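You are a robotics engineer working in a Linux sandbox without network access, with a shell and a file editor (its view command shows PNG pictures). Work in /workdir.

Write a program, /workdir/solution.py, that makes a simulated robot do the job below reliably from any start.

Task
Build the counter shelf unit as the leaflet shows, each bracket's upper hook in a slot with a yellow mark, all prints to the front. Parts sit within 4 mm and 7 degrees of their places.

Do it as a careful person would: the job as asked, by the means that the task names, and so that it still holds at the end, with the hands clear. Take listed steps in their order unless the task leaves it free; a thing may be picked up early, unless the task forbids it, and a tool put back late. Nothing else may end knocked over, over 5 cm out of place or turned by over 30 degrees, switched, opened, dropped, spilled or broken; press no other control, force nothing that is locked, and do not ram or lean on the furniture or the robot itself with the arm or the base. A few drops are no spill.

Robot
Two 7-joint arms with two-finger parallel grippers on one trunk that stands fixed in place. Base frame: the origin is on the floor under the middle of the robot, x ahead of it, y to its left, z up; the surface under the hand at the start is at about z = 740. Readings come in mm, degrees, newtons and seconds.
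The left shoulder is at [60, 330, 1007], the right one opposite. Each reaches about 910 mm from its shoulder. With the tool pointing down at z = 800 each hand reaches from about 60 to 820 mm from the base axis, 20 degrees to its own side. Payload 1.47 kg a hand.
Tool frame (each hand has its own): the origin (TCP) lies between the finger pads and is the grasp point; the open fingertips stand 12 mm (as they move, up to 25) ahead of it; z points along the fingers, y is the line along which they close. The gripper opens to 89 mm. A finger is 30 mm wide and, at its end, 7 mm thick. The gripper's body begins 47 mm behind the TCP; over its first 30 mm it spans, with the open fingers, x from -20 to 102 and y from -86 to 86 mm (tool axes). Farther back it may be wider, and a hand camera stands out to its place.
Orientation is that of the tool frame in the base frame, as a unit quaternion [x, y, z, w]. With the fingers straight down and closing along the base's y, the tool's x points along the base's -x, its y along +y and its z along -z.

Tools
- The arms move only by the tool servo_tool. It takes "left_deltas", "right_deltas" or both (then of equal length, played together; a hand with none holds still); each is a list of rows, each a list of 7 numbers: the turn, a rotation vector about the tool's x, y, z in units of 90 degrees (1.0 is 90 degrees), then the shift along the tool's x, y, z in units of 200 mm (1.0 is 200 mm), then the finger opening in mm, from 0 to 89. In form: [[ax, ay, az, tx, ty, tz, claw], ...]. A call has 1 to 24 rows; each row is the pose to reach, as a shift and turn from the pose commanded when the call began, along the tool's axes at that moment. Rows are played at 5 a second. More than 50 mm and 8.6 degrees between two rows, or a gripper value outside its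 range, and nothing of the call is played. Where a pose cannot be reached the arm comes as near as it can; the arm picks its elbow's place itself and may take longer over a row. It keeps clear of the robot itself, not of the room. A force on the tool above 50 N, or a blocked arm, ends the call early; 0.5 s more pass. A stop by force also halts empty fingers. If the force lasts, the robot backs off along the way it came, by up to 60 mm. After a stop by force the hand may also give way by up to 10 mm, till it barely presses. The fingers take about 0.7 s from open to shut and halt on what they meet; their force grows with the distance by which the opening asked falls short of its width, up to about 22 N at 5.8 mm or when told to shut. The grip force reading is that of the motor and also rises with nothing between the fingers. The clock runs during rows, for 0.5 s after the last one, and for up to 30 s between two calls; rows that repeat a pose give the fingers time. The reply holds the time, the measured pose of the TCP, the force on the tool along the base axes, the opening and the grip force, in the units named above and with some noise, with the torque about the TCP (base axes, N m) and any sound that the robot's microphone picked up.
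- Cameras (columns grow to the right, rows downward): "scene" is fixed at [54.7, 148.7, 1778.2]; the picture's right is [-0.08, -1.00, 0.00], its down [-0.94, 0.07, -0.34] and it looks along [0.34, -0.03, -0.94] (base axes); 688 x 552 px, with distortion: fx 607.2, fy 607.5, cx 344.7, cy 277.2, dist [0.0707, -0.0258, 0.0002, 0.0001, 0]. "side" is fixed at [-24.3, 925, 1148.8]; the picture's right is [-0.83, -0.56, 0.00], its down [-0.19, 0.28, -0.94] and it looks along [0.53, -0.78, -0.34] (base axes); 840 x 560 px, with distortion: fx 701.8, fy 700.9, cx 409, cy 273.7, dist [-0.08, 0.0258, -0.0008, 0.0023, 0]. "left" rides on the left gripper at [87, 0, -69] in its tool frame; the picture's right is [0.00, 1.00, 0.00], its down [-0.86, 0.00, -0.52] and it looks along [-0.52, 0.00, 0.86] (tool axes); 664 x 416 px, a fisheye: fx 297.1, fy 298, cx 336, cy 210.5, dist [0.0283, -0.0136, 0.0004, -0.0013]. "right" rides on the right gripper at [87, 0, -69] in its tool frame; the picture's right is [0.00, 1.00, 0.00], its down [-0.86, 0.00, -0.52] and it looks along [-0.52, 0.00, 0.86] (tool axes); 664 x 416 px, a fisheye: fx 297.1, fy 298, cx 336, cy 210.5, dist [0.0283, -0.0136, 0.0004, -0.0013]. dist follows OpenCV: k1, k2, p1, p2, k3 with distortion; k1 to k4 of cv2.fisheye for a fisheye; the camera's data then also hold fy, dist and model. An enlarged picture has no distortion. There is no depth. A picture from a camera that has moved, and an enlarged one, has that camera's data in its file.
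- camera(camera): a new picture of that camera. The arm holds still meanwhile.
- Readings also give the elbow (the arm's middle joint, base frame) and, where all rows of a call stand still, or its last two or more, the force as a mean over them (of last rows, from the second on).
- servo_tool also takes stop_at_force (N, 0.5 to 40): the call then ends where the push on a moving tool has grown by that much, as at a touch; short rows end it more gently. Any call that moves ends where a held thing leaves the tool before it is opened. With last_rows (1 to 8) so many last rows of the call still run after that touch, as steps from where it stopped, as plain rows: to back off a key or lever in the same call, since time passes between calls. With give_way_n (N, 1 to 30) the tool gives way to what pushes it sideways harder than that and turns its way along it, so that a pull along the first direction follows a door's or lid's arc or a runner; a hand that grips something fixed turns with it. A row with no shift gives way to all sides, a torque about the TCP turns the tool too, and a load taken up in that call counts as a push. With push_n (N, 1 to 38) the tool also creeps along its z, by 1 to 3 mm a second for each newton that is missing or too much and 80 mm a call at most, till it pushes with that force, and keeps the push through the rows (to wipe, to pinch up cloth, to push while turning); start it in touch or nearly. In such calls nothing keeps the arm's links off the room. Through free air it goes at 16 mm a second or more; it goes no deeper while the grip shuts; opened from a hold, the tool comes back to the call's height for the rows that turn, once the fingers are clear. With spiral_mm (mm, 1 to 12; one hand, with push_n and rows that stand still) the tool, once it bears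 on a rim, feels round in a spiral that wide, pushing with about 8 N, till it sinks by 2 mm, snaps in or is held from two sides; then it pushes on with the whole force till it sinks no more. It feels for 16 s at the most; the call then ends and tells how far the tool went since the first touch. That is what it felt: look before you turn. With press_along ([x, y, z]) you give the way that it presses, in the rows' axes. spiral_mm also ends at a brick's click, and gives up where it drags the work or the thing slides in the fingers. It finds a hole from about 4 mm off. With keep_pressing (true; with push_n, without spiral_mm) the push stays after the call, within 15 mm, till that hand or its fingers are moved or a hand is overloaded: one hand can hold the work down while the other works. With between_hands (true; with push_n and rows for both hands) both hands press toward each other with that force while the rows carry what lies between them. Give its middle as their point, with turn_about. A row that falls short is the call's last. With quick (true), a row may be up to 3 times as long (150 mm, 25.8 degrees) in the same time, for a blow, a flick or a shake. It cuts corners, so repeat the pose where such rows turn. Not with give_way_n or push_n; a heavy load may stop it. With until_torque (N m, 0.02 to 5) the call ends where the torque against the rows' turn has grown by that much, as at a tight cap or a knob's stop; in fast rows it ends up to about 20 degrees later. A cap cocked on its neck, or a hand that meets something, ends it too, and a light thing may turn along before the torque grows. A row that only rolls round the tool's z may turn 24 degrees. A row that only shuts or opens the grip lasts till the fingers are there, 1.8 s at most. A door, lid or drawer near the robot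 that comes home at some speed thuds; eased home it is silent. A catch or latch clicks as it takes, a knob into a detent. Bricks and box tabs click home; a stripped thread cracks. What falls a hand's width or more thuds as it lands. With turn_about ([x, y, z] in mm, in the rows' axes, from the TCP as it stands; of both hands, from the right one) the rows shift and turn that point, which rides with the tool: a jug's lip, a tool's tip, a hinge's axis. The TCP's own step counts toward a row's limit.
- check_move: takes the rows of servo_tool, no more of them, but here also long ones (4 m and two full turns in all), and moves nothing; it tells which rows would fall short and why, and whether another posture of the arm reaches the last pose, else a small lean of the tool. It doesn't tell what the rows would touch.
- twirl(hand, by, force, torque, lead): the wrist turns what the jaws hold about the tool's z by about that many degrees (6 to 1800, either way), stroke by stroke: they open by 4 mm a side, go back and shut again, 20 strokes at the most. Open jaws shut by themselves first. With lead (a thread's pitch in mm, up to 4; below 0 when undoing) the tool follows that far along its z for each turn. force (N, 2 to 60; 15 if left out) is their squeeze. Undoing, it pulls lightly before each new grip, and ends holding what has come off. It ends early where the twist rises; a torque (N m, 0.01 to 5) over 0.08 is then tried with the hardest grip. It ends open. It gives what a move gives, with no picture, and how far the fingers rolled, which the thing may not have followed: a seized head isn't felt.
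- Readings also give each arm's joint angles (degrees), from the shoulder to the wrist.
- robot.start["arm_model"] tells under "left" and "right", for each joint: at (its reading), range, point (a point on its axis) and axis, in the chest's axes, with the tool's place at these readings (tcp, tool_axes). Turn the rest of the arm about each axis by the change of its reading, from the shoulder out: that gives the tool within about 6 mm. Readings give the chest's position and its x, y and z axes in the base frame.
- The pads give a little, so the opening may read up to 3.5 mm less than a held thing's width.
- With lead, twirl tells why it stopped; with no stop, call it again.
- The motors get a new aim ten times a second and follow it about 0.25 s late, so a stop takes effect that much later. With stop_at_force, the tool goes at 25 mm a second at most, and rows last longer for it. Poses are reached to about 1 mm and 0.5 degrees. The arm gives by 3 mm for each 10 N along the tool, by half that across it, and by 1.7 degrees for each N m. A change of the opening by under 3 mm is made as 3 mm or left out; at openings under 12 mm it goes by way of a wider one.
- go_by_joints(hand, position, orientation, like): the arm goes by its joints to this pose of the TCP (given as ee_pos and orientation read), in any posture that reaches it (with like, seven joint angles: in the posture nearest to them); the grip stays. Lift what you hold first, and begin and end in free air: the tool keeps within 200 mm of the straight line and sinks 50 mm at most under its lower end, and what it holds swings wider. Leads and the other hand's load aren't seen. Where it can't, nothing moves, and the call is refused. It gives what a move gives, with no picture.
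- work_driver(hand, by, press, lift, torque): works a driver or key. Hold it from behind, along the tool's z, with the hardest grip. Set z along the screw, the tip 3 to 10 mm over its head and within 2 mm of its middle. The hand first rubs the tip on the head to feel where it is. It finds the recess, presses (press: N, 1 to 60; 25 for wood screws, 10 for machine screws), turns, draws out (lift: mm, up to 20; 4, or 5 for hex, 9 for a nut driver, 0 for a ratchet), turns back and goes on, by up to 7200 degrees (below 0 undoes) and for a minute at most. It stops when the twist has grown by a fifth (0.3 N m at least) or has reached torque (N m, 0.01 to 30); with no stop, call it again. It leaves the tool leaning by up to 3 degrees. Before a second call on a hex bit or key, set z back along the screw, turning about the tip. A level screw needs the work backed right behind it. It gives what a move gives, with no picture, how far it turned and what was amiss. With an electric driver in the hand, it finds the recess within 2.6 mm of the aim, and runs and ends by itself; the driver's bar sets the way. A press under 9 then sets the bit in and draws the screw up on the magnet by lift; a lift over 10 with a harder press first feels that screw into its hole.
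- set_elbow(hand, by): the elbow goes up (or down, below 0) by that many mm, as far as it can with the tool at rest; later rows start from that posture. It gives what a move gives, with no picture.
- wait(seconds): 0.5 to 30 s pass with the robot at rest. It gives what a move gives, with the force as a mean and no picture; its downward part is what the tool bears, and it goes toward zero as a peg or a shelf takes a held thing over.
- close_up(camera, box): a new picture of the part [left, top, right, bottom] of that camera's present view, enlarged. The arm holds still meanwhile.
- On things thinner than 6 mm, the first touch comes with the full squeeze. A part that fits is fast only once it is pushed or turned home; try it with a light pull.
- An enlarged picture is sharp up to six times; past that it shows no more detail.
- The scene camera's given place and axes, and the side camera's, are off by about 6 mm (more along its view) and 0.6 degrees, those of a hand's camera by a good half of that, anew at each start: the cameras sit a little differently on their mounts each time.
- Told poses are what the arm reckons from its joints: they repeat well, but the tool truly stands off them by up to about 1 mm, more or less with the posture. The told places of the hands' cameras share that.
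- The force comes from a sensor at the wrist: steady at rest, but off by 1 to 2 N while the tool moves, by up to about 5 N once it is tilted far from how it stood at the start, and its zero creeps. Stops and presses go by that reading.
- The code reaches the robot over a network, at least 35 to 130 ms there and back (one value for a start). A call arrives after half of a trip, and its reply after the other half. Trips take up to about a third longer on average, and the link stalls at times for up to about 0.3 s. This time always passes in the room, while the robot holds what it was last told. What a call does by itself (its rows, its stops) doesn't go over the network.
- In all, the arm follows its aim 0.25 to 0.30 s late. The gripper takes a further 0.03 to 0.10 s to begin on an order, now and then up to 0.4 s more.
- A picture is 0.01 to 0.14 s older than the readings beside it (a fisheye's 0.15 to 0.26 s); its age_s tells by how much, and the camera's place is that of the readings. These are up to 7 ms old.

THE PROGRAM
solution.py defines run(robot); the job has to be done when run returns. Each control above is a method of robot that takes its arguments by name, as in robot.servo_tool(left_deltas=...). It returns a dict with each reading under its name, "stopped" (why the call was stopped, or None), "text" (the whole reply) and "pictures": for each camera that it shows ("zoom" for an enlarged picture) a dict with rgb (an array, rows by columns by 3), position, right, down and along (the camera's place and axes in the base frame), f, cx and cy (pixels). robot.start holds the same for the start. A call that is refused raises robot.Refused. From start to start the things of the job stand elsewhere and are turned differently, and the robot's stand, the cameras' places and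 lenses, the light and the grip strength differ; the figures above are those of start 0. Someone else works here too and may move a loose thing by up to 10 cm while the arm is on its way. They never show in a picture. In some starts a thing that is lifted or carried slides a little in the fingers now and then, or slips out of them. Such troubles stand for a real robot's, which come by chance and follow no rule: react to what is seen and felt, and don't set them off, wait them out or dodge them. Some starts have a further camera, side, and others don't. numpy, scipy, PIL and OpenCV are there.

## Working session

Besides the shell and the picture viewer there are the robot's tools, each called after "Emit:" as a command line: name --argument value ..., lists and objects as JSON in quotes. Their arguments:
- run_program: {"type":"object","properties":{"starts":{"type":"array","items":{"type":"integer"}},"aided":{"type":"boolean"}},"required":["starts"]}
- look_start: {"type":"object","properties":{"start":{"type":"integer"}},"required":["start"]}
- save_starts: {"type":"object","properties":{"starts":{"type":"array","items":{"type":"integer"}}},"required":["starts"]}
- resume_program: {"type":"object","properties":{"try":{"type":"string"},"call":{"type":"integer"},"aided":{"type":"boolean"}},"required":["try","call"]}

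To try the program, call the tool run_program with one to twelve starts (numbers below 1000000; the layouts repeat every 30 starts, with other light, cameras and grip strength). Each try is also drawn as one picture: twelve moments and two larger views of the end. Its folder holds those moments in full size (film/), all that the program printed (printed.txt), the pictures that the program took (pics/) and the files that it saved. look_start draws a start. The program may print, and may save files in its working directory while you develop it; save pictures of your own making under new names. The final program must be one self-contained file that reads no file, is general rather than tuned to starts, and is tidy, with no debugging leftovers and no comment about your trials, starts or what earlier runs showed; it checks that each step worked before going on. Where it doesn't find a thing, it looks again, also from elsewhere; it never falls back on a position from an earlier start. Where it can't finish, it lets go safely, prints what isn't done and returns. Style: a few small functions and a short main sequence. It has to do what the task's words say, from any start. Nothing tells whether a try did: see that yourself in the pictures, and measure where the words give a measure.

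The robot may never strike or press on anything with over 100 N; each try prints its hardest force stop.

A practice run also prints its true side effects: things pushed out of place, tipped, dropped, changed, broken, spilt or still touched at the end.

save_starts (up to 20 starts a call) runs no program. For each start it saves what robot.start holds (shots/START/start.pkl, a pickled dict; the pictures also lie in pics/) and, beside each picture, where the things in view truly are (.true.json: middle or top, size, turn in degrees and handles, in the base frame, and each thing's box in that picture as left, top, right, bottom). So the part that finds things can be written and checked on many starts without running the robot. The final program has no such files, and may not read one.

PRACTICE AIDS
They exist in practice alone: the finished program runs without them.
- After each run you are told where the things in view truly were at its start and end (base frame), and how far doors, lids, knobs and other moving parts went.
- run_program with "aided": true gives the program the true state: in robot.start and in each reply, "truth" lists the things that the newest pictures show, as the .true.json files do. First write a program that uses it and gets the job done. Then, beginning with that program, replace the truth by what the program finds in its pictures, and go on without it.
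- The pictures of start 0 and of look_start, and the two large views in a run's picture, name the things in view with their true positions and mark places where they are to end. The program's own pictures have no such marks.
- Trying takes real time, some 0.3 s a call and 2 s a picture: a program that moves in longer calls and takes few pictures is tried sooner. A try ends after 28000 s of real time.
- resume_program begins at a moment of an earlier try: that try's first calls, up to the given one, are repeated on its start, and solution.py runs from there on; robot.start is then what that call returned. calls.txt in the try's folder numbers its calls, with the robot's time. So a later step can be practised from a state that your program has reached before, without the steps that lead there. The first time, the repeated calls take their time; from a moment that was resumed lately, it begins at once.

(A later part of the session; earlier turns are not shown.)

View /workdir/pics/end45.png

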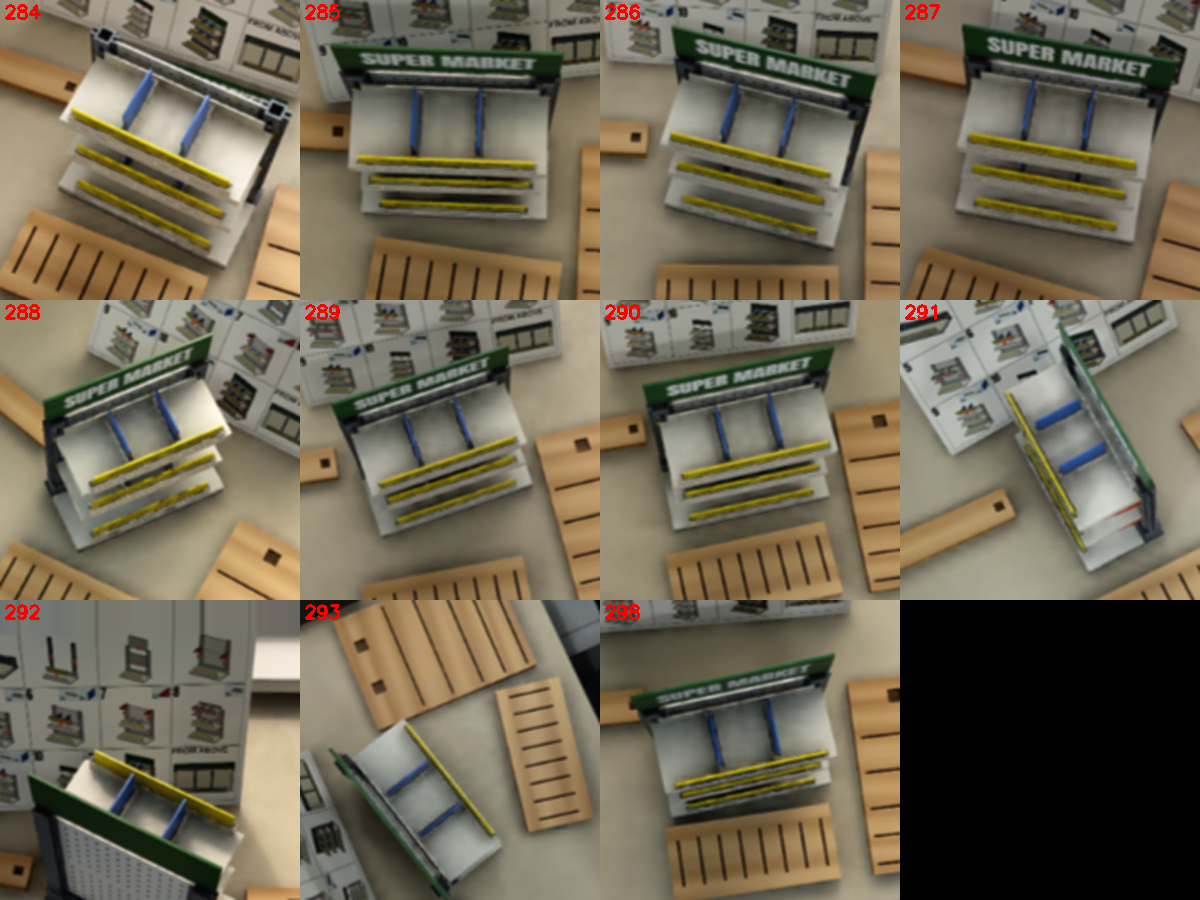

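```bash
cd /workdir && sed -n 1,400p src/h_grasp.py
```

```text
# ---------------------------------------------------------------- grasps and seats

class Grasp:
    """Fingers that straddle a part from a point on its border, their lowest corner that deep.

    They may come at it rolled about their width; the part then swings into line as they shut."""

    def __init__(self, border, depth, side, lean, width, play, cost=0.0, roll=0):
        tip = border @ tool_pose((0, 0, 15 * abs(np.sin(np.radians(lean))) - depth), side, lean)
        self.pose, self.depth, self.width = tip @ pose(z=-fingertip(width)), depth, width
        self.aim = tip @ pose(z=-depth / 2, rx=roll) @ pose(z=depth / 2 - fingertip(width))
        self.wedge = depth * abs(np.sin(np.radians(roll)))
        self.claw, self.cost = min(round(width + play + self.wedge), 89), cost + abs(lean) / 25 + abs(roll) / 15


@functools.cache
def grasps_from_above(kind):
    """The grasps with which a part is best set into its place."""
    top = SHAPES[kind].bounds[1, 2]
    if kind == "upright":
        return [Grasp(pose(z=top), 48, side, lean, 34 if side % 180 else 20, 26, 0.5 * bool(side % 180))
                for side in (0, 90, 180, 270) for lean in range(-30, 61, 10)]
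    if kind == "shelf":
        return [Grasp(pose(0, y, 30), 14, side, lean, 80, 9, -y / 20)
                for y in (0, -8, -15) for side in (90, 270) for lean in range(-20, 21, 5)]
    depths, middle, shifts, steepest = {
        "fence": ([13], 0, (0, 20, 45), 20), "divider": ([19], 0, (0, 10), 40), "bracket": ([20], -48, (0, 12), 40),
        "panel": ([38, 29, 20, 14], 0, (0, 20, 40, 55, 66), 45), "header": ([38], 0, (0, 20, 40, 60), 40)}[kind]
    width, play = 4 if kind == "header" else 3, 13 if depths[0] < 25 else 20
    return sound(kind, [Grasp(pose(middle + x, 0, top), depth, side, lean, width, play, abs(x) / 25 + (depths[0] - depth) / 6)
                        for depth in depths for x in {*shifts, *np.negative(shifts)} for side in (0, 180)
                        for lean in range(-steepest, steepest + 1, 5)])


@functools.cache
def grasps_anyhow(kind):
    """Further grasps for a part that lies down: across its width, and round any stretch of its border."""
    if kind == "shelf":
        return []
    if kind == "upright":
        return [Grasp(pose(z=z, rz=turn) @ pose(y=-10, rx=90), 19, side, lean, width, 20, abs(z - 116) / 60, roll)
                for z in (70, 116, 160) for turn, width in ((0, 34), (90, 20), (180, 34), (270, 20)) for side in (90, 270)
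                for lean in (-30, 0, 30) for roll in (-25, 0, 25)]
    (x0, y0, z0), (x1, y1, z1) = SHAPES[kind].boxes[0] if kind == "header" else SHAPES[kind].bounds
    middle, half, thick = pose((x0 + x1) / 2, 0, (z0 + z1) / 2), np.array([x1 - x0, z1 - z0]) / 2, y1 - y0
    grasps = []
    for edge in range(4):
        length, reach = half if edge % 2 == 0 else half[::-1]
        axes = middle @ pose(ry=90 * edge)
        outline = apply(inv(axes), SHAPES[kind].edges[:, 0])
        for x in np.linspace(12 - length, length - 12, int(length / 8) + 1) if reach < 36 else ():
            across = outline[np.abs(outline[:, 0] - x) < 15, 2]
            centre, width = axes @ pose(x, 0, (across.min() + across.max()) / 2), round(np.ptp(across), 1)
            cost = abs(x) / 60 + abs(2 * reach - width) / 8
            grasps += [Grasp(centre @ pose(rz=over) @ pose(y=y0, rx=90), thick, 0, 0, width, 12, cost) for over in (0, 180)]
        for x, depth, side, lean, roll in itertools.product(np.linspace(-length, length, int(length / 15) + 2), (14, 26), (0, 180),
                                                           (-45, -20, 0, 20, 45), (-45, -25, 0, 25, 45)):
            grasps.append(Grasp(axes @ pose(x, 0, reach), depth, side, lean, thick, 14, abs(x) / 90 + (26 - depth) / 12, roll))
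    return sound(kind, grasps)


def sound(kind, grasps):
    """Those grasps in which the pads get a good hold and the rest of the hand stays clear of the part."""
    body = skin(SHAPES[kind].boxes, 5)
    return [grasp for grasp in grasps if purchase(kind, inv(grasp.pose)) > 200
            and gaps(apply(inv(grasp.aim), body), np.vstack([BODY, finger_boxes(grasp.claw)])).min() > 3]


@functools.cache
def face_points(kind):
    return skin(SHAPES[kind].boxes, 3)


def purchase(kind, load):
    """About how many square mm of a part, given in the tool's frame, lie between the pads."""
    x, _, z = apply(load, face_points(kind)).T
    return 4 * np.sum((np.abs(x) < 15) & (np.abs(z - 7) < 18.5))


def symmetries(kind):
    """The ways round in which a part is just the same."""
    return flips(kind) if kind in ("panel", "divider") else [np.eye(4)]


class Seat:
    """A part's place: a pose over one carrier or between two.

    The way in lists x, y, z and cant from that pose: where the hand waits, the mouth, any corners, and the end.
    It ends a little below home, to be felt, or above it if the part is to slide down the rest by itself."""

    SPREADS = {"base": (1.5, 1.5, 0.8, 0.1, 0.1, 0.4), "upright": (1.2, 1.2, 0.8, 0.5, 0.5, 1.2), "shelf": (2, 2, 2, 1.5, 0.6, 0.7),
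               "panel": (1.5, 1.5, 3, 0.6, 0.6, 0.5), "header": (2, 2, 3, 1.5, 1, 0.6), "bracket": (1.5, 1.5, 3, 2, 2, 3),
               "fence": (2, 1.5, 3, 2, 1, 0.6), "divider": (2, 1.5, 3, 2, 2, 1.5)}

    def __init__(self, name, carriers, offset, way, height=0.0):
        self.name, self.kind, self.carriers, self.offset, self.height = name, name.split()[-1], carriers, offset, height
        self.way, self.part = np.array(way, float), None
        self.end = np.array([0, 0, max(way[-1][2], 0), 0])

    def pose(self):
        points = [apply(t.pose, (0, 0, self.height)) for t in self.carriers]
        along = points[1] - points[0] if len(points) > 1 else self.carriers[0].pose[:3, 0]
        return pose(*np.mean(points, 0), rz=heading(along)) @ self.offset

    def filled(self):
        return Thing(self.kind, self.pose())

    def holds(self, thing):
        return thing.kind == self.kind and distance(thing, self.filled()) < 12

    def seen(self, views, things):
        """The part in the seat as the views show it, with no match at all if it is not home."""
        found = fit(self.filled(), views, hiders(self.filled(), things), self.SPREADS[self.kind])
        note(self.filled(), found, views, "seated")  #D
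        found.match *= bool(np.all(np.abs(vector(inv(self.pose()) @ found.pose)) < (6, 4, 4, 6, 4, 4)))
        return found

    def tool(self, load, stop):
        """The tool's pose that brings a load, given in the tool's frame, to a stop on the way."""
        return self.pose() @ pose(*stop[:3], ry=stop[3]) @ inv(load)

    def reached(self, hand):
        """The shift from the seat at which the hand holds its load."""
        return apply(inv(self.pose()), hand.held()[0].pose[:3, 3])

    def nudge(self, hand, by, step, force):
        """Shift the load along the seat's axes; False if it meets something."""
        return hand.shift(self.pose()[:3, :3] @ by, step, stop_at_force=force)

    def focus(self, carrier):
        """The corners of the space in which the part meets a carrier."""
        if carrier.kind == "upright":
            return apply(carrier.pose, list(itertools.product((-25, 25), (-25, 25), (self.height - 50, self.height + 15))))
        return self.filled().corners(25)


# ---------------------------------------------------------------- choosing hands and grasps

def burden(hand, poses, claw, relief):
    """The cost of holding the hand at these poses: high if it only just can, infinite if it cannot."""
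    if (effort := strain(hand, poses).max()) > 1.08 or (tight := crowding(hand, poses, bare_hand(claw), relief).max()) == 4:
        return np.inf
    spin, broken = np.abs(hand.posture(poses)[4]).max(), crowding(hand, poses, bare_hand(claw, 45), relief).max()
    offsets = [vector(inv(bad) @ poses[0]) for bad in hand.shunned]
    shun = sum(5 * np.exp(-norm(off / [90, 90, 90, 20, 20, 20]) ** 2) + 5 * np.exp(-norm(off[:3] / 15) ** 2) for off in offsets)
    return 3 * effort ** 3 + (0, 0.2, 1.5, 9, 9)[broken] + max(0, spin - 150) / 30 + shun + 20 * (effort > 1 or tight == 3)


def taking_cost(hand, part, grasp, relief):
    tool = part.pose @ grasp.aim
    if tool[2, 2] > -0.1:
        return np.inf
    sag = (norm((part.middle() - tool[:3, 3])[:2]) / 45) ** 3 * (part.kind == "upright")
    ledge = 2 * max(0, -relief.headroom(apply(tool, bare_hand(grasp.claw, -1)))[1].min()) ** 1.5 if grasp.depth < 10 else 0
    way = [tool, tool @ pose(z=-30), tool @ pose(z=-70), pose(z=70) @ tool]
    return grasp.cost + sag + ledge + burden(hand, way, grasp.claw, relief)


def setting_cost(hand, seat, load, claw, relief):
    """The cost of setting a load, given in the tool's frame, and that load named the better way round for it."""
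    def cost(named):
        poses = [seat.tool(named, stop) for stop in (seat.end, *seat.way[:-1], (0, 0, 45, 0))]
        return burden(hand, poses, claw, relief) if poses[0][2, 2] < 0.1 else np.inf

    return min(((cost(load @ turn), load @ turn) for turn in symmetries(seat.kind)), key=lambda option: option[0])


def settings(bench, seat, relief):
    """For each hand, the grasps from above with which it can set a part, cheapest first."""
    costs = {hand: [(setting_cost(hand, seat, inv(grasp.pose), grasp.claw, relief)[0], grasp)
                    for grasp in grasps_from_above(seat.kind)] for hand in bench.hands}
    return {hand: sorted((c for c in options if c[0] < np.inf), key=lambda c: c[0] + c[1].cost) for hand, options in costs.items()}


def takeovers(kind, load, claw, options):
    """Of grasps with their costs, those that leave room for a hand that holds the load; with the load named to suit."""
    giver = np.vstack([BODY, finger_boxes(claw)])
    for (cost, grasp), turn in itertools.product(options, symmetries(kind)):
        tool = load @ turn @ grasp.pose
        if tool[2, 2] < 0.53 and norm(tool[:3, 3]) > 30:
            passes = (pose(z=ahead) @ tool @ pose(z=-back) for ahead, back in ((0, 0), (0, 25), (0, 55), (25, 0), (55, 0)))
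            if all(gaps(apply(place, bare_hand(grasp.claw, -1)), giver).min() > 5 for place in passes):
                yield cost + grasp.cost, grasp, load @ turn


def meeting(giver, tool, claw, relief):
    """An easy pose for the giver, at which the other hand can come to a pose in the giver's frame; None if there is none."""
    poses = np.tile(np.eye(4), (4000, 1, 1))
    poses[:, :3, :3] = Rotation.random(4000, RANDOM).as_matrix()
    poses[:, :3, 3] = RANDOM.uniform((330, -90, 1000), (540, 90, 1200), (4000, 3))
    arms = (giver, poses), (giver.mate, poses @ tool), (giver.mate, poses @ tool @ pose(z=-130))
    costs = sum(strain(hand, path) + (np.abs(hand.posture(path)[4]) / 150) ** 4 + 0.5 * path[:, 2, 2] for hand, path in arms)
    heels = [(path @ pose(z=-247))[:, 1, 3] for _, path in arms]
    for k in np.argsort(costs + 9 * (giver.side * (heels[0] - heels[1]) < 200))[:60]:
        if all(strain(hand, path[k])[0] < 0.8 and not crowding(hand, path[k], points, relief)[0]
               for (hand, path), points in zip(arms, (giver.points(), *[np.vstack([bare_hand(claw), 2 * LIMB])] * 2))):
            return poses[k]
    return None


def onward_cost(hand, seat, grasp, relief, options):
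    """The cost of getting a part from a grasp into its seat: directly, or by way of the other hand."""
    load = inv(grasp.pose)
    twice = 8 if grasps_anyhow(seat.kind) else np.inf
    handed = next(takeovers(seat.kind, load, grasp.claw, options[hand.mate][:150]), (twice,))[0] + 4
    return min(handed, setting_cost(hand, seat, load, grasp.claw, relief)[0] + 2)


def choose(bench, seat):
    """The part, hand and grasp that get a seat filled most easily.  A part that has fallen goes first."""
    parts = sorted((t for t in bench.loose if t.kind == seat.kind), key=at_rest)
    whole = bench.relief(without=next((part for part in parts if not at_rest(part)), None))
    options, plans = settings(bench, seat, whole), []
    if not any(options.values()):
        raise Trouble(f"the place of the {seat.name} is out of reach")
    for part in parts:
        relief, extra = bench.relief(without=part), 30 * at_rest(part)
        plans += [(extra + cost + taking_cost(hand, part, grasp, relief), part, hand, grasp)
                  for hand in bench.hands for cost, grasp in options[hand]]
        if min((plan[0] for plan in plans), default=np.inf) > extra + 12:
            takes = [(taking_cost(hand, part, grasp, relief), hand, grasp)
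                     for hand in bench.hands for grasp in grasps_from_above(seat.kind) + grasps_anyhow(seat.kind)]
            plans += [(extra + cost + onward_cost(hand, seat, grasp, whole, options), part, hand, grasp)
                      for cost, hand, grasp in sorted(takes, key=lambda take: take[0])[:25] if cost < np.inf]
    cost, *plan = min(plans, key=lambda plan: plan[0], default=(np.inf,))
    if cost == np.inf:
        raise Lost(f"no {seat.kind} is within reach")
    print(" plan", plan[1].name, round(cost, 1), vector(plan[2].pose), plan[2].claw, plan[2].wedge)  #D
    return plan


def levelled(part):
    """The pose of a plate that lies down, once it is turned level about its middle."""
    normal, middle = part.pose[:3, 1] * np.sign(part.pose[2, 1]), part.middle()
    return pose(*middle, *unit(np.cross(normal, UP)) * np.degrees(np.arccos(min(normal[2], 1)))) @ pose(*-middle) @ part.pose


def slides(part, relief):
    """The level shifts that are open to a plate that lies down, shortest first, each with the pose in which it then lies flat."""
    normal, middle, points, flat = part.pose[:3, 1], part.middle(), face(part), levelled(part)
    shifts = np.array([[far * pose(rz=way)[:3, 0] for way in range(0, 360, 15)] for far in range(0, 220, 5)])
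    tracks = points + (shifts - np.multiply.outer(shifts @ normal / normal[2], UP))[:, :, None]
    hits = (relief.headroom(tracks.clip((0, -np.inf, TABLE)))[0] < -2.5).sum(-1)
    free = np.logical_and.accumulate(hits <= hits[0] + 1) & (middle[0] + shifts[..., 0] > relief.brink + 15)
    points, core = face(Thing(part.kind, flat)), middle + skin([box(8, 8, 0)])
    for shift in shifts[2::2][free[2::2]]:
        ground = middle[2] - relief.headroom(core + shift)[0].max()
        if middle[2] - relief.headroom(points + shift)[0].min() < ground + 2:
            yield shift, Thing(part.kind, pose(*shift[:2], ground + 1.5 - middle[2]) @ flat)


def overhang(part, x, relief):
    """How far a spot along a plate that lies down is beyond whatever bears the plate."""
    points = face(part)
    room, along = relief.headroom(points)[0], (points - part.middle()) @ part.pose[:3, 0]
    borne = along[room < max(room.min(), 1.5) + 3]
    return max(0, borne.min() + 8 - x, x + 8 - borne.max())


def choose_press(bench, part, outcome, shift, relief):
    """The cost, hand and tool pose with which shut fingertips draw a plate along most easily."""
    spots, plans = np.ptp(part.shape.bounds[:, 0]) * np.linspace(-0.35, 0.35, 7), []
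    stages = (0, 0), (0, 60), (0.3, 0), (0.6, 0), (1, 0), (1, 60)
    for hand, x, side, lean in itertools.product(bench.hands, spots, range(0, 360, 90), (-25, 0, 25)):
        cost = abs(x) / 30 + (overhang(part, x, relief) + overhang(outcome, x, relief)) / 4
        press = Grasp(pose(*part.middle() + x * part.pose[:3, 0] + 4 * UP), 0, heading(part.pose[:3, 0]) + side, lean, 0, 0, cost)
        poses = [pose(*share * shift + up * UP) @ press.pose for share, up in stages]
        plans.append((press.cost + burden(hand, poses, 0, relief), hand, press.pose))
    return min(plans, key=lambda plan: plan[0])


def choose_slide(bench, part):
    """For a fallen plate that is hard to grip where it lies: hand, tool pose, shift and outcome of a slide that helps; or None."""
    def gripping(thing, grasps):
        hemmed_in = np.mean(relief.headroom(face(thing))[-1] < -26)
        return min(50 + 40 * hemmed_in, *(taking_cost(hand, thing, grasp, relief) for hand in bench.hands for grasp in grasps))

    if part.kind in ("upright", "shelf") or abs(part.pose[2, 1]) < 0.65:
        return None
    relief, grasps, plan = bench.relief(without=part), grasps_anyhow(part.kind), None
    flatwise = [g for g in grasps if abs(g.aim[1, 2]) > 0.7 and g.depth < 20 and np.abs(g.aim[:3, 0]).max() > 0.99]
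    best = gripping(part, grasps + grasps_from_above(part.kind)) - 7
    for shift, outcome in slides(part, relief):
        if norm(shift) / 30 < best and (cost := norm(shift) / 30 + gripping(outcome, flatwise)) < best:
            effort, *press = choose_press(bench, part, outcome, shift, relief)
            if cost + effort / 4 < best:
                best, plan = cost + effort / 4, (*press, shift, outcome.pose)
    print(" slide", round(best, 1), plan and (plan[0].name, vector(plan[1]), plan[2], vector(plan[3])))  #D
    return plan


def choose_takeover(bench, giver, seat):
    """A grasp for the other hand to set the part with or to give it back with, the load named to suit, and the meeting; or None."""
    relief = bench.relief()
    options = settings(bench, seat, relief)

    def with_return():
        straight = [grasp for grasp in grasps_anyhow(seat.kind) + grasps_from_above(seat.kind) if not grasp.wedge]
        for grasp in sorted(straight, key=lambda grasp: grasp.cost):
            for _, _, load in takeovers(seat.kind, giver.load.pose, giver.grasp.claw, [(0, grasp)]):
                if onward_cost(giver.mate, seat, grasp, relief, options) < 12:
                    yield 0, grasp, load

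    direct = takeovers(seat.kind, giver.load.pose, giver.grasp.claw, options[giver.mate])
    for _, grasp, load in itertools.chain(direct, with_return()):
        place = meeting(giver, load @ grasp.pose, grasp.claw, relief)
        if place is not None:
            return grasp, load, place
    return None
```

```bash
cd /workdir && cat src/j_job.py; cat w/mk284.py
```

```text
# ---------------------------------------------------------------- the job

def marked_slots(bench, posts):
    """The heights of the two slots with a yellow mark.  If these have not shown yet, the uprights are looked at again."""
    for post in (None, *posts):
        if post:
            post.marks = yellowness(post, bench.close_ups(post), hiders(post, bench.things()))
        marked = SLOTS[np.maximum(posts[0].marks, posts[1].marks) > 0.7]
        if len(marked) == 2:
            return marked
    raise Trouble("the two yellow marks are not to be seen")


def leaflet(bench):
    """The seats in the leaflet's order; each is worked out once those before it are filled."""
    def drop(depth):
        return [(0, 0, depth + 28, 0), (0, 0, depth + 3, 0), (0, 0, -4, 0)]

    base = bench.built[0]
    sockets = [Seat(f"{name} upright", [base], pose(side * POST, 0, FLOOR), drop(35))
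               for side, name in zip(SIDES, ("left", "right"))]
    yield from sockets
    yield Seat("bottom fence", [base], pose(0, -104.9, 23), drop(12))
    posts = [seat.part for seat in sockets]
    for name, depth, end in (("lower", 197, 20), ("upper", 100, -4)):
        way = [(0, 0, depth + up, 1.6) for up in (30, 6, -20)] + [(0, 0, end, 0)]
        yield Seat(f"{name} panel", posts, pose(z=-depth), way, POST_TOP)
    for name, slot in zip(("lower", "upper"), marked_slots(bench, posts)):
        for side, post in zip(("left", "right"), posts):
            way = [(-38, 0, 7.4, 1), (-11, 0, 7.4, 1), (2, 0, 7.4, 1), (2, 0, -4, 1)]   # tip up: the heel must clear the slot
            yield Seat(f"{name} {side} bracket", [post], pose(0, -10, 5.8, rz=90), way, slot)
        shelf = Seat(f"{name} shelf", posts, pose(0, -57.7, -6.2), [(0, -20, 38, 0), (0, 0, 15, 0), (0, 0, -4, 0)], slot)
        yield shelf
        yield Seat(f"{name} fence", [shelf.part], pose(0, -40.9, 17.4), drop(13))
        for side, x in (("left", -35), ("right", 35)):
            yield Seat(f"{name} {side} divider", [shelf.part], pose(x, 2.5, 18, rz=90), drop(12))
    yield Seat("header", posts, pose(z=-12), drop(12), POST_TOP)


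def stand_down(bench):
    """Lay down what is still held and take the hands away."""
    try:
        bench.retreat()
        if bench.holder():
            lay_down(bench, bench.holder())
            bench.retreat()
    except Trouble as trouble:
        print(f"The hands could not be cleared: {trouble}.")


def run(robot):
    bench = Bench(robot)
    begin(bench)  #D
    try:
        take_stock(bench)
        for seat in leaflet(bench):
            mark(bench, seat)  #D
            fill(bench, seat)
        print("The shelf unit is built.")
    except Exception as trouble:
        left = collections.Counter(PARTS) - collections.Counter(t.kind for t in bench.built)
        print(f"Not done, as {trouble}. Still to be set: {', '.join(f'{n} x {kind}' for kind, n in left.items())}.")
    stand_down(bench)
"""rebuild recorder files for a run of the final build (header stage)"""
exec(open('/workdir/w/st.py').read())
def note(*a): pass
D='/workdir/runs/045_start284'
files=[f for f in sorted(glob.glob(D+'/pics/*.png'),key=lambda f:int(f.split('/')[-1].split('_')[0])) if '/000_' not in f]
r=Rb(); r.start=pickle.load(open('/workdir/shots/14/start.pkl','rb')); b=Bench(r)
def view(f):
    p=loadpic(f); tool=toldframe(p)@inv(CAMERA); name='left' if f.endswith('left.png') else 'right' if f.endswith('right.png') else view.last
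    return View(p,b.hands[name=='right'],tool,[(tool,finger_boxes(89)),(pose(z=-5000),BODY)])
print([f.split('/')[-1] for f in files[:22]])
V=[view(f) for f in files[:10]]
base=find_base(V); b.built=[base]; count_parts(b,V); b.fixed=[find_leaflet(V,base,b.things())]
for hand,fs in zip(b.hands,(files[10:14],files[14:18])):
    view.last=hand.name; t=Thing('base',base.pose); vs=[v for v in V if v.hand is hand and v.sees(t.corners(),[]).all()]+[view(f) for f in fs]
    calibrate(hand,t,vs,b.loose); base.pose=t.pose; print(hand.mount,vector(t.pose))
b.loose,b.area=[],NEAR_EDGE
count_parts(b,V); count_parts(b,V); b.fixed=[find_leaflet(V,base,b.built+b.loose)]
st=lambda L:[(t.kind,t.pose,t.inspected,t.marks) for t in L]
def dump(name,call): pickle.dump(dict(call=call,start=dict(arm_model=r.start['arm_model'],pictures={h.name:{k:x for k,x in next(v for v in V if v.hand is h).picture.items() if k!='rgb'} for h in b.hands}),loose=st(b.loose),built=st(b.built),fixed=st(b.fixed),area=b.area,hands=[(h.mount,89.0) for h in b.hands]),open(D+f'/state_{name}.pkl','wb'))
dump('left_upright',90); b.outset=V,[Thing(t.kind,t.pose) for t in b.things()]
pickle.dump([dict(pic={k:x for k,x in v.picture.items() if k!='rgb'},hand=v.hand.name,tool=v.tool,blocks=v.blocks,mount=v.hand.mount,tag='',opening=89) for v in V],open(D+'/views.pkl','wb'))
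W=[view(f) for f in files if 1778<=int(f.split('/')[-1].split('_')[0])<=1819]
base.pose=pose(543,66,TABLE,rz=-95)@pose(*-base.shape.bounds.mean(0)[:2],0)
b.loose=[t for t in b.loose if t.kind in RACKS]
for seat in leaflet(b):
    if seat.kind=='header': break
    seat.part=seat.filled(); seat.part.match=.6; seat.part.marks=np.isin(SLOTS,(104,192))*1.0; b.built.append(seat.part)
count_parts(b,W); dump('header',1754)
print(vector(b.loose[-1].pose),at_rest(b.loose[-1]),vector(b.fixed[0].pose))
```

```bash
cd /workdir && cat src/i_work.py
```

```text
# ---------------------------------------------------------------- taking and setting

def refit(thing, views, others, spread):
    """Move a thing to where the views show it, if they take in its place at all."""
    found = fit(thing, views, others, spread)
    note(thing, found, views)  #D
    if 0 < found.match < FOUND:
        thing.match = 0.0
        raise Lost(f"the {thing.kind} is not where it was")
    thing.pose = found.pose


def right_way_round(part, turns, views, others, spread):
    """Of the part turned in several ways, the one that suits the views and has its print where it belongs."""
    guesses = [Thing(part.kind, part.pose @ turn) for turn in turns]
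    fits = [fit(guess, views, others, spread(guess)) for guess in guesses]
    print("  inspect", part.kind, [(round(t.match, 2), round(float(printed(t, views, others)), 2)) for t in fits])  #D
    return max(fits, key=lambda t: credit(t, views, others) + printed(t, views, others) + 0.02 * (t is fits[0]))


def inspect(bench, part):
    """Look at a loose part from both sides and settle how it lies and which way round it is."""
    def best_way(guess):
        turns = flips(part.kind)
        if at_rest(guess):
            turns = turns[:len(turns) // 2]
        elif len(symmetries(part.kind)) > 1:
            turns = [max(turns, key=lambda turn: (guess.pose @ turn)[2, 2])]
        return right_way_round(guess, turns, views, others, lambda t: leeway(t, 4, 10 if t.kind == "upright" else 2))

    views, others = bench.close_ups(part), hiders(part, bench.things())
    found = best_way(part)
    if not at_rest(part) or found.match < FOUND + 0.08:
        former = [t for t in bench.outset[1]
                  if t.kind == part.kind and distance(t, part) < 45 and not any(rivals(t, other) for other in others)]
        fits = [t for t in map(best_way, (puzzle_out(part, views, others, 12), *former)) if t.match > FOUND + 0.13 * at_rest(part)]
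        found = max([found, *fits], key=lambda t: credit(t, views, others) + 0.12 * at_rest(t))
    part.pose = found.pose
    refit(part, views, others, leeway(part, 1, 1))
    if not at_rest(part) and part.kind not in PALE and tinted(part, views).mean(1).max() < 0.42:
        part.match = 0.0
        raise Lost(f"what lies there is no {part.kind}")
    if part.kind == "upright":
        part.marks = yellowness(part, views, others)
    part.inspected = True


def seize(bench, hand, part, grasp):
    """Bring the fingers round a part and shut them.  Gives the part's pose in the tool's frame."""
    def tool(back):
        return (levelled(part) if abs(part.pose[2, 1]) > 0.997 else part.pose) @ grasp.aim @ pose(z=-back)

    hand.claw, hand.grasp, others = grasp.claw, grasp, hiders(part, bench.things())
    bench.travel(hand, tool(70))
    refit(part, bench.peer(hand, part, part.corners()), others, leeway(part, 3, 1.5))
    hand.close_in(tool(grasp.depth + 15))
    refit(Thing(part.kind, part.pose), [hand.look(part.corners())], others, leeway(part, 0.7, 0.5))
    if hand.move(tool(4), 4, stop_at_force=6):
        hand.move(tool(-6 if grasp.depth < 10 else 0), 2, stop_at_force=5)
    if norm(apply(inv(hand.pose), tool(0)[:3, 3]).clip((-9, -9, 0))) > 4:
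        let_go(bench, hand, -hand.pose[:3, 2])
        raise Trouble(f"the fingers did not get round the {part.kind}")
    if hand.stopped and grasp.depth > 10:
        hand.move(hand.pose @ pose(z=fingertip(grasp.claw) - fingertip(grasp.width) - 1))
    hand.grip(0)
    off = vector(inv(hand.pose) @ tool(0)) * [1, 0, 1, 0, 1, 0]
    print("  gripped", hand.opening, hand.force, off)  #D
    if not -min(4, grasp.width / 2) < hand.opening - grasp.width < min(3, grasp.width / 2) + grasp.wedge:
        part.match = 0.0
        hand.mate.shunned.append(tool(0))
        let_go(bench, hand, -hand.pose[:3, 2])
        raise Lost(f"the {part.kind} is not between the fingers")
    return pose(*off) @ inv(grasp.pose)


def take(bench, hand, part, grasp):
    """Grip a loose part and lift it out.  One that had fallen has to be looked at again in the hand."""
    bench.park(hand.mate)
    hand.shunned.append(part.pose @ grasp.aim)
    held, start = seize(bench, hand, part, grasp), hand.pose
    bench.loose.remove(part)
    hand.load, part.inspected, part.pose = part, at_rest(part) or not grasps_anyhow(part.kind), held
    rises = [pose(z=up) @ hand.pose for up in range(50, 320, 15)]
    clear = rises[np.argmax(crowding(hand, rises, apply(held, skin(part.shape.boxes)), bench.relief()) < 3)]
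    if not hand.move(clear, 4, stop_at_force=12) and hand.stopped or grasp.width + 2.2 < hand.opening < 9:
        hand.move(start, 4, stop_at_force=5)
        let_go(bench, hand, -hand.pose[:3, 2])
        raise Lost(f"the {part.kind} did not come free")
    hand.shunned.pop()


def slide(bench, part):
    """If a fallen plate is hard to grip, draw it under the fingertips to a better spot.  Tells whether it did."""
    if not (plan := choose_slide(bench, part)):
        return False
    hand, tool, shift, outcome = plan
    hand.claw, legs = 0.0, int(norm(shift) / 40) + 1
    hand.shunned.append(tool)
    bench.go(hand, pose(z=60) @ tool)
    hand.close_in(pose(z=25) @ tool)
    hand.shift((0, 0, -45), 2, stop_at_force=3)
    for _ in range(legs):
        hand.shift(shift / legs, 4, push_n=4, press_along=(-hand.pose[2, :3]).tolist(), stop_at_force=15)
    print("  slid", (hand.pose - tool)[:3, 3], hand.force)  #D
    part.pose = outcome
    bench.withdraw(hand, UP, 50)
    inspect(bench, part)
    return True


def let_go(bench, hand, way):
    hand.load = None
    hand.grip(hand.grasp.claw)
    bench.withdraw(hand, way, hand.grasp.depth + 25)


def slack(hand, stiff):
    """How far a load may have slid in the fingers, in its own axes; stiff is what the pads allow."""
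    pinched = np.abs(hand.load.pose[1, :3]) > 0.7
    return np.r_[np.where(pinched, stiff, 1.6), np.where(pinched, 0.9, 0.7 * stiff)]


def in_fingers(hand, views):
    """What a hand holds as the views show it: slid a little or, failing that, swung round between the pads."""
    found, spread = locate(hand.held()[0], views, [], slack(hand, 0.6)), slack(hand, 0.6)
    if found.match < FOUND:
        swings = [pose(z=10, ry=angle) for angle in range(-90, 91, 10)] + [pose(z=10, rx=angle) for angle in range(-45, 46, 10)]
        guesses = [Thing(found.kind, hand.pose @ swing @ pose(z=-10) @ hand.load.pose) for swing in swings]
        found = max((fit(guess, views, [], 5 * spread) for guess in guesses), key=lambda t: credit(t, views, []))
    return found


def hand_over(bench, giver, seat):
    """Let the other hand look at the part and, if it has to be held otherwise, take it over."""
    if not (plan := choose_takeover(bench, giver, seat)):
        lay_down(bench, giver)
        raise Lost(f"the {seat.kind} has to be taken anew")
    taker, (grasp, giver.load.pose, place) = giver.mate, plan
    bench.go(giver, place)
    taker.claw, part = grasp.claw, giver.held()[0]
    bench.travel(taker, part.pose @ grasp.pose @ pose(z=-130))
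    views = bench.peer(taker, part, part.corners(25), (80, 120))
    turns = flips(part.kind)[:4 if part.kind in ("fence", "bracket") else 1]
    found = right_way_round(in_fingers(giver, views), turns, views, [], lambda t: leeway(t, 1, 1))
    note(part, found, views, "shown")  #D
    if found.match < FOUND:
        raise Trouble(f"the {part.kind} is not to be seen in the fingers")
    giver.load.pose, giver.load.inspected = inv(giver.pose) @ found.pose, True
    fitting = [load for _, _, load in takeovers(part.kind, giver.load.pose, giver.grasp.claw, [(0, grasp)])]
    as_thought = norm(found.corners() - part.corners(), axis=1).max() < 35 and fitting and np.allclose(fitting[0], giver.load.pose)
    if as_thought and not ready(bench, giver, seat):
        giver.load.pose = seize(bench, taker, found, grasp)
        taker.load = giver.load
        let_go(bench, giver, -giver.pose[:3, 2])


def watch(bench, hand, seat):
    """See with the other hand how the part lies in the fingers, against its carriers; whether it has slid or turned."""
    part, things = hand.held()[0], bench.things()
    view = hand.mate.look(np.vstack([part.corners(8), *map(seat.focus, seat.carriers)]))
    fits = [fit(c, [view], [part, *hiders(c, things)], (2, 2, 2, 0.05, 0.05, 0.05)) for c in seat.carriers]
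    for c, found in zip(seat.carriers, fits):  #D
        note(c, found, [view], "ref")  #D
    errors = [found.middle() - c.middle() for c, found in zip(seat.carriers, fits) if found.match > FOUND]
    view.tool = pose(*-np.sum(errors, 0) / len(errors)) @ view.tool if errors else view.tool
    lifts = [up for up in (20, -8, -16, -24) if part.kind == "upright" and seat.reached(hand)[2] + up > -8]
    found = locate(part, [view], things, slack(hand, 0.03), lifts)
    note(part, found, [view], "held")  #D
    hand.load.inspected = not 0 < found.match < FOUND - 0.07
    moved = found.match > FOUND and norm(found.corners() - part.corners(), axis=1).max() > 1.6
    if moved:
        hand.load.pose = inv(hand.pose) @ found.pose
    return moved


def ready(bench, hand, seat):
    """Whether the hand holds its part firmly, in a known way, and so that it can set it."""
    cost, _ = setting_cost(hand, seat, hand.load.pose, hand.grasp.claw, bench.relief())
    return hand.load.inspected and cost < np.inf and purchase(seat.kind, hand.load.pose) > 120


def line_up(hand, seat):
    """Close in on the mouth of a seat in short steps, each of which takes out some of the sideways error."""
    mouth, out = seat.way[1, :3], unit(seat.way[0, :3] - seat.way[1, :3])
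    hand.close_in(seat.tool(hand.load.pose, seat.way[1] + np.r_[14 * out, 0]), hand.load.pose[:3, 3])
    for gap in (10, 7, 4.5, 2, 0):
        off = mouth + gap * out - seat.reached(hand)
        if not seat.nudge(hand, 0.45 * off + 0.55 * (off @ out) * out, 1.5, 2.5):
            break
    print("   at", seat.reached(hand))  #D


def advance(hand, seat, last, stop):
    """Bring the load along one leg of a seat's way.  Where it meets a rim, tap round for the gap."""
    def left():
        return (stop[:3] - seat.reached(hand)) @ way

    way = unit(stop[:3] - last[:3])
    across, least, taps = np.linalg.svd(way[None])[2][1:], np.inf, 0
    while left() > 0 and taps < 8:
        if seat.nudge(hand, way * min(left(), 13), 1.0, 2.5) and left() > 1.5:
            seat.nudge(hand, way * left(), 4 if left() > 40 else 1.5, 5)
        print("  felt", stop, "at", seat.reached(hand), hand.force)  #D
        if left() < 3.5 - min(stop[2], 0):
            break
        if left() < least - 2.5:
            least, middle, taps = left(), seat.reached(hand), 0
        taps += 1
        aside = 0.8 * taps ** 0.5 * np.array([np.cos(2.4 * taps), np.sin(2.4 * taps)])
        seat.nudge(hand, -2 * way, 2, 7)
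        seat.nudge(hand, (aside + across @ (middle - seat.reached(hand))) @ across, 2, 4)
    return taps < 8


def feel_in(hand, seat):
    """Follow the seat's way in by touch, as far as the load goes."""
    for last, stop in zip(seat.way[1:], seat.way[2:]):
        if stop[3] != last[3]:
            pivot = seat.pose() @ pose(*seat.reached(hand))
            hand.move(pivot @ pose(ry=stop[3] - last[3]) @ inv(pivot) @ hand.pose, stop_at_force=7)
        if not advance(hand, seat, last, stop):
            break


def draw_out(hand, seat):
    for last, stop in zip(seat.way[::-1], seat.way[-2::-1]):
        advance(hand, seat, last, stop)


def hooked(hand, seat):
    """Whether a bracket stands a light pull."""
    held = not seat.nudge(hand, (-7, 0, 0), 1.0, 3.5)
    print("  pulled", held, seat.reached(hand))  #D
    seat.nudge(hand, (-seat.reached(hand)[0], 0, 0), 1.5, 3.5)
    return held


def present(bench, hand, seat):
    """Bring the load before its seat and measure the carriers anew: past the load or, failing that, with the other hand."""
    bench.go(hand, seat.tool(hand.load.pose, seat.way[0]))
    for carrier in seat.carriers:
        others, spread = hiders(carrier, bench.things()), Seat.SPREADS[carrier.kind]
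        views = bench.peer(hand, carrier, seat.focus(carrier))
        hidden = 0 < fit(carrier, views, others, spread).match < FOUND
        refit(carrier, bench.close_ups(carrier) if hidden else views, others, spread)
        if hidden:
            bench.go(hand, seat.tool(hand.load.pose, seat.way[0]))


def put(bench, hand, seat):
    """Set what the hand holds into its seat, and let go only once it is seen to be home."""
    hand.load.pose = setting_cost(hand, seat, hand.load.pose, hand.grasp.claw, bench.relief())[1]
    present(bench, hand, seat)
    bench.post_watcher(hand, [seat.tool(hand.load.pose, stop) for stop in seat.way[[0, 1, -1]]])
    for _ in range(4):
        watch(bench, hand, seat)
        if not ready(bench, hand, seat):
            raise Trouble(f"the {seat.kind} has slid too far in the fingers")
        line_up(hand, seat)
        if not watch(bench, hand, seat):
            feel_in(hand, seat)
            watch(bench, hand, seat)
            if np.all(np.abs(seat.reached(hand) - seat.end[:3]) < (4, 4, 3.5)) and (seat.kind != "bracket" or hooked(hand, seat)):
                break
        draw_out(hand, seat)
    else:
        raise Trouble(f"the {seat.name} does not go in")
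    part, part.pose, part.match = hand.load, seat.pose(), 0.0
    bench.loose.append(part)
    let_go(bench, hand, UP)
    bench.park(hand.mate)
    if not accept(bench, seat, bench.peer(hand, part, part.corners())):
        raise Lost(f"the {seat.name} is not in its place")


def accept(bench, seat, views):
    """Count a seat as filled if the views show a part home in it."""
    found = seat.seen(views, [t for t in bench.things() if not seat.holds(t)])
    if found.match > FOUND:
        found.marks = next((t.marks for t in bench.loose if seat.holds(t)), found.marks)
        bench.loose = [t for t in bench.loose if not seat.holds(t)]
        bench.built.append(found)
        seat.part = found
    return seat.part is not None


def fetch(bench, seat):
    """Get a part for the seat into a hand, looked over and held so that it can be set."""
    for part in [t for t in bench.loose if t.kind == seat.kind] * 3:
        if not bench.holder():
            slide(bench, part)
    while not bench.holder():
        part, hand, grasp = choose(bench, seat)
        if part.inspected:
            take(bench, hand, part, grasp)
        else:
            inspect(bench, part)
    for _ in range(5):
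        if ready(bench, bench.holder(), seat):
            return bench.holder()
        hand_over(bench, bench.holder(), seat)
    raise Trouble(f"the {seat.kind} is not held so that it can be set")


def draw_near(bench):
    """If the base stands too far off for the hands, drag it nearer by its front channel, as far as there is room."""
    def remoteness(shift):
        sockets = apply(base.pose, [(side * POST, 0, 0) for side in SIDES]) + shift
        return min(norm((socket - hand.shoulder)[:2]) for hand in bench.hands for socket in sockets)

    def cost(hand, grasp):
        return taking_cost(hand, base, grasp, relief) + taking_cost(hand, Thing("base", pose(*shift) @ base.pose), grasp, relief)

    base, relief = bench.built[0], Relief(bench.loose + bench.fixed, bench.area, TABLE, None)
    track = np.linspace(0.4, 1, 4)[:, None, None]
    footprint = apply(base.pose, skin([box(129, (-118, 20), (12, 12))], 3))
    shifts = [s for s in np.mgrid[-120:1:5, -60:61:5, :1].reshape(3, -1).T if relief.crowding(footprint + track * s).max() <= 2]
    shift = min(shifts, key=lambda s: max(remoteness(s), 600) + 0.2 * norm(s), default=np.zeros(3))
    if remoteness(0) > max(640, remoteness(shift) + 12):
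        grasps = [Grasp(pose(0, -104.9, 34.8), 12, side, lean, 10.3, 12) for side in (0, 180) for lean in range(-30, 31, 10)]
        hand, grasp = min(itertools.product(bench.hands, grasps), key=lambda plan: cost(*plan))
        bench.park(hand.mate)
        seize(bench, hand, base, grasp)
        hand.shift(shift + 4 * unit(shift), 6, stop_at_force=38)
        print("  dragged", shift, hand.pose[:3, 3], hand.force, hand.opening)  #D
        hand.shift(-4 * unit(shift))
        let_go(bench, hand, UP)
        for thing in bench.built:
            thing.pose = pose(*shift) @ thing.pose
        follow_base(bench, bench.overview())
        print("  base", vector(base.pose))  #D


def recover(bench, seat, trouble):
    """Draw the hands back after a trouble.  If something has gone astray, find out where everything is now."""
    for hand in bench.hands:
        hand.shunned += [] if isinstance(trouble, Lost) else [hand.pose]
    bench.retreat()
    if isinstance(trouble, Lost):
        look_round(bench, [])
        if not seat.part and (seat.kind in bench.missing(PARTS) or any(map(seat.holds, bench.loose))):
            accept(bench, seat, bench.close_ups(seat.filled()))
        for part in [t for t in bench.loose if t.kind == seat.kind and not at_rest(t)]:
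            inspect(bench, part)


def fill(bench, seat):
    """Fill a seat; after any trouble, recover and try again."""
    trouble = None
    for hand in bench.hands:
        hand.shunned = []
    for _ in range(12):
        try:
            if trouble:
                recover(bench, seat, trouble)
            if len(bench.built) <= 3 and not bench.holder():
                draw_near(bench)
            if not seat.part:
                put(bench, fetch(bench, seat), seat)
            if trouble and bench.missing(PARTS):
                look_round(bench, [])
            return
        except Trouble as caught:
            print(f"{seat.name}: {caught}")
            trouble = caught
    raise Trouble(f"the {seat.name} could not be set")


def lay_down(bench, hand):
    """Lower what a hand holds onto a free spot of the table and let go of it."""
    low = apply(hand.pose, hand.points())[:, 2].min()
    relief, start = bench.relief(hand), frame((0, 0, hand.pose[2, 3] - low + TABLE + 26), hand.pose[:3, :3].T)
    spots = RANDOM.uniform((relief.brink + 50, -400, 0, 0, 0, -180), (750, 560, 0, 0, 0, 180), (6000, 6))
    poses = np.array([pose(*spot) @ start for spot in spots])
    poses = poses[(strain(hand, poses) < 0.9) & (np.abs(hand.posture(poses)[4]) < 175)]
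    bench.go(hand, poses[np.argmin([crowding(hand, tool, hand.points(), relief) + strain(hand, tool) for tool in poses])])
    hand.shift((0, 0, -60), 3, stop_at_force=4)
    let_go(bench, hand, UP)
```

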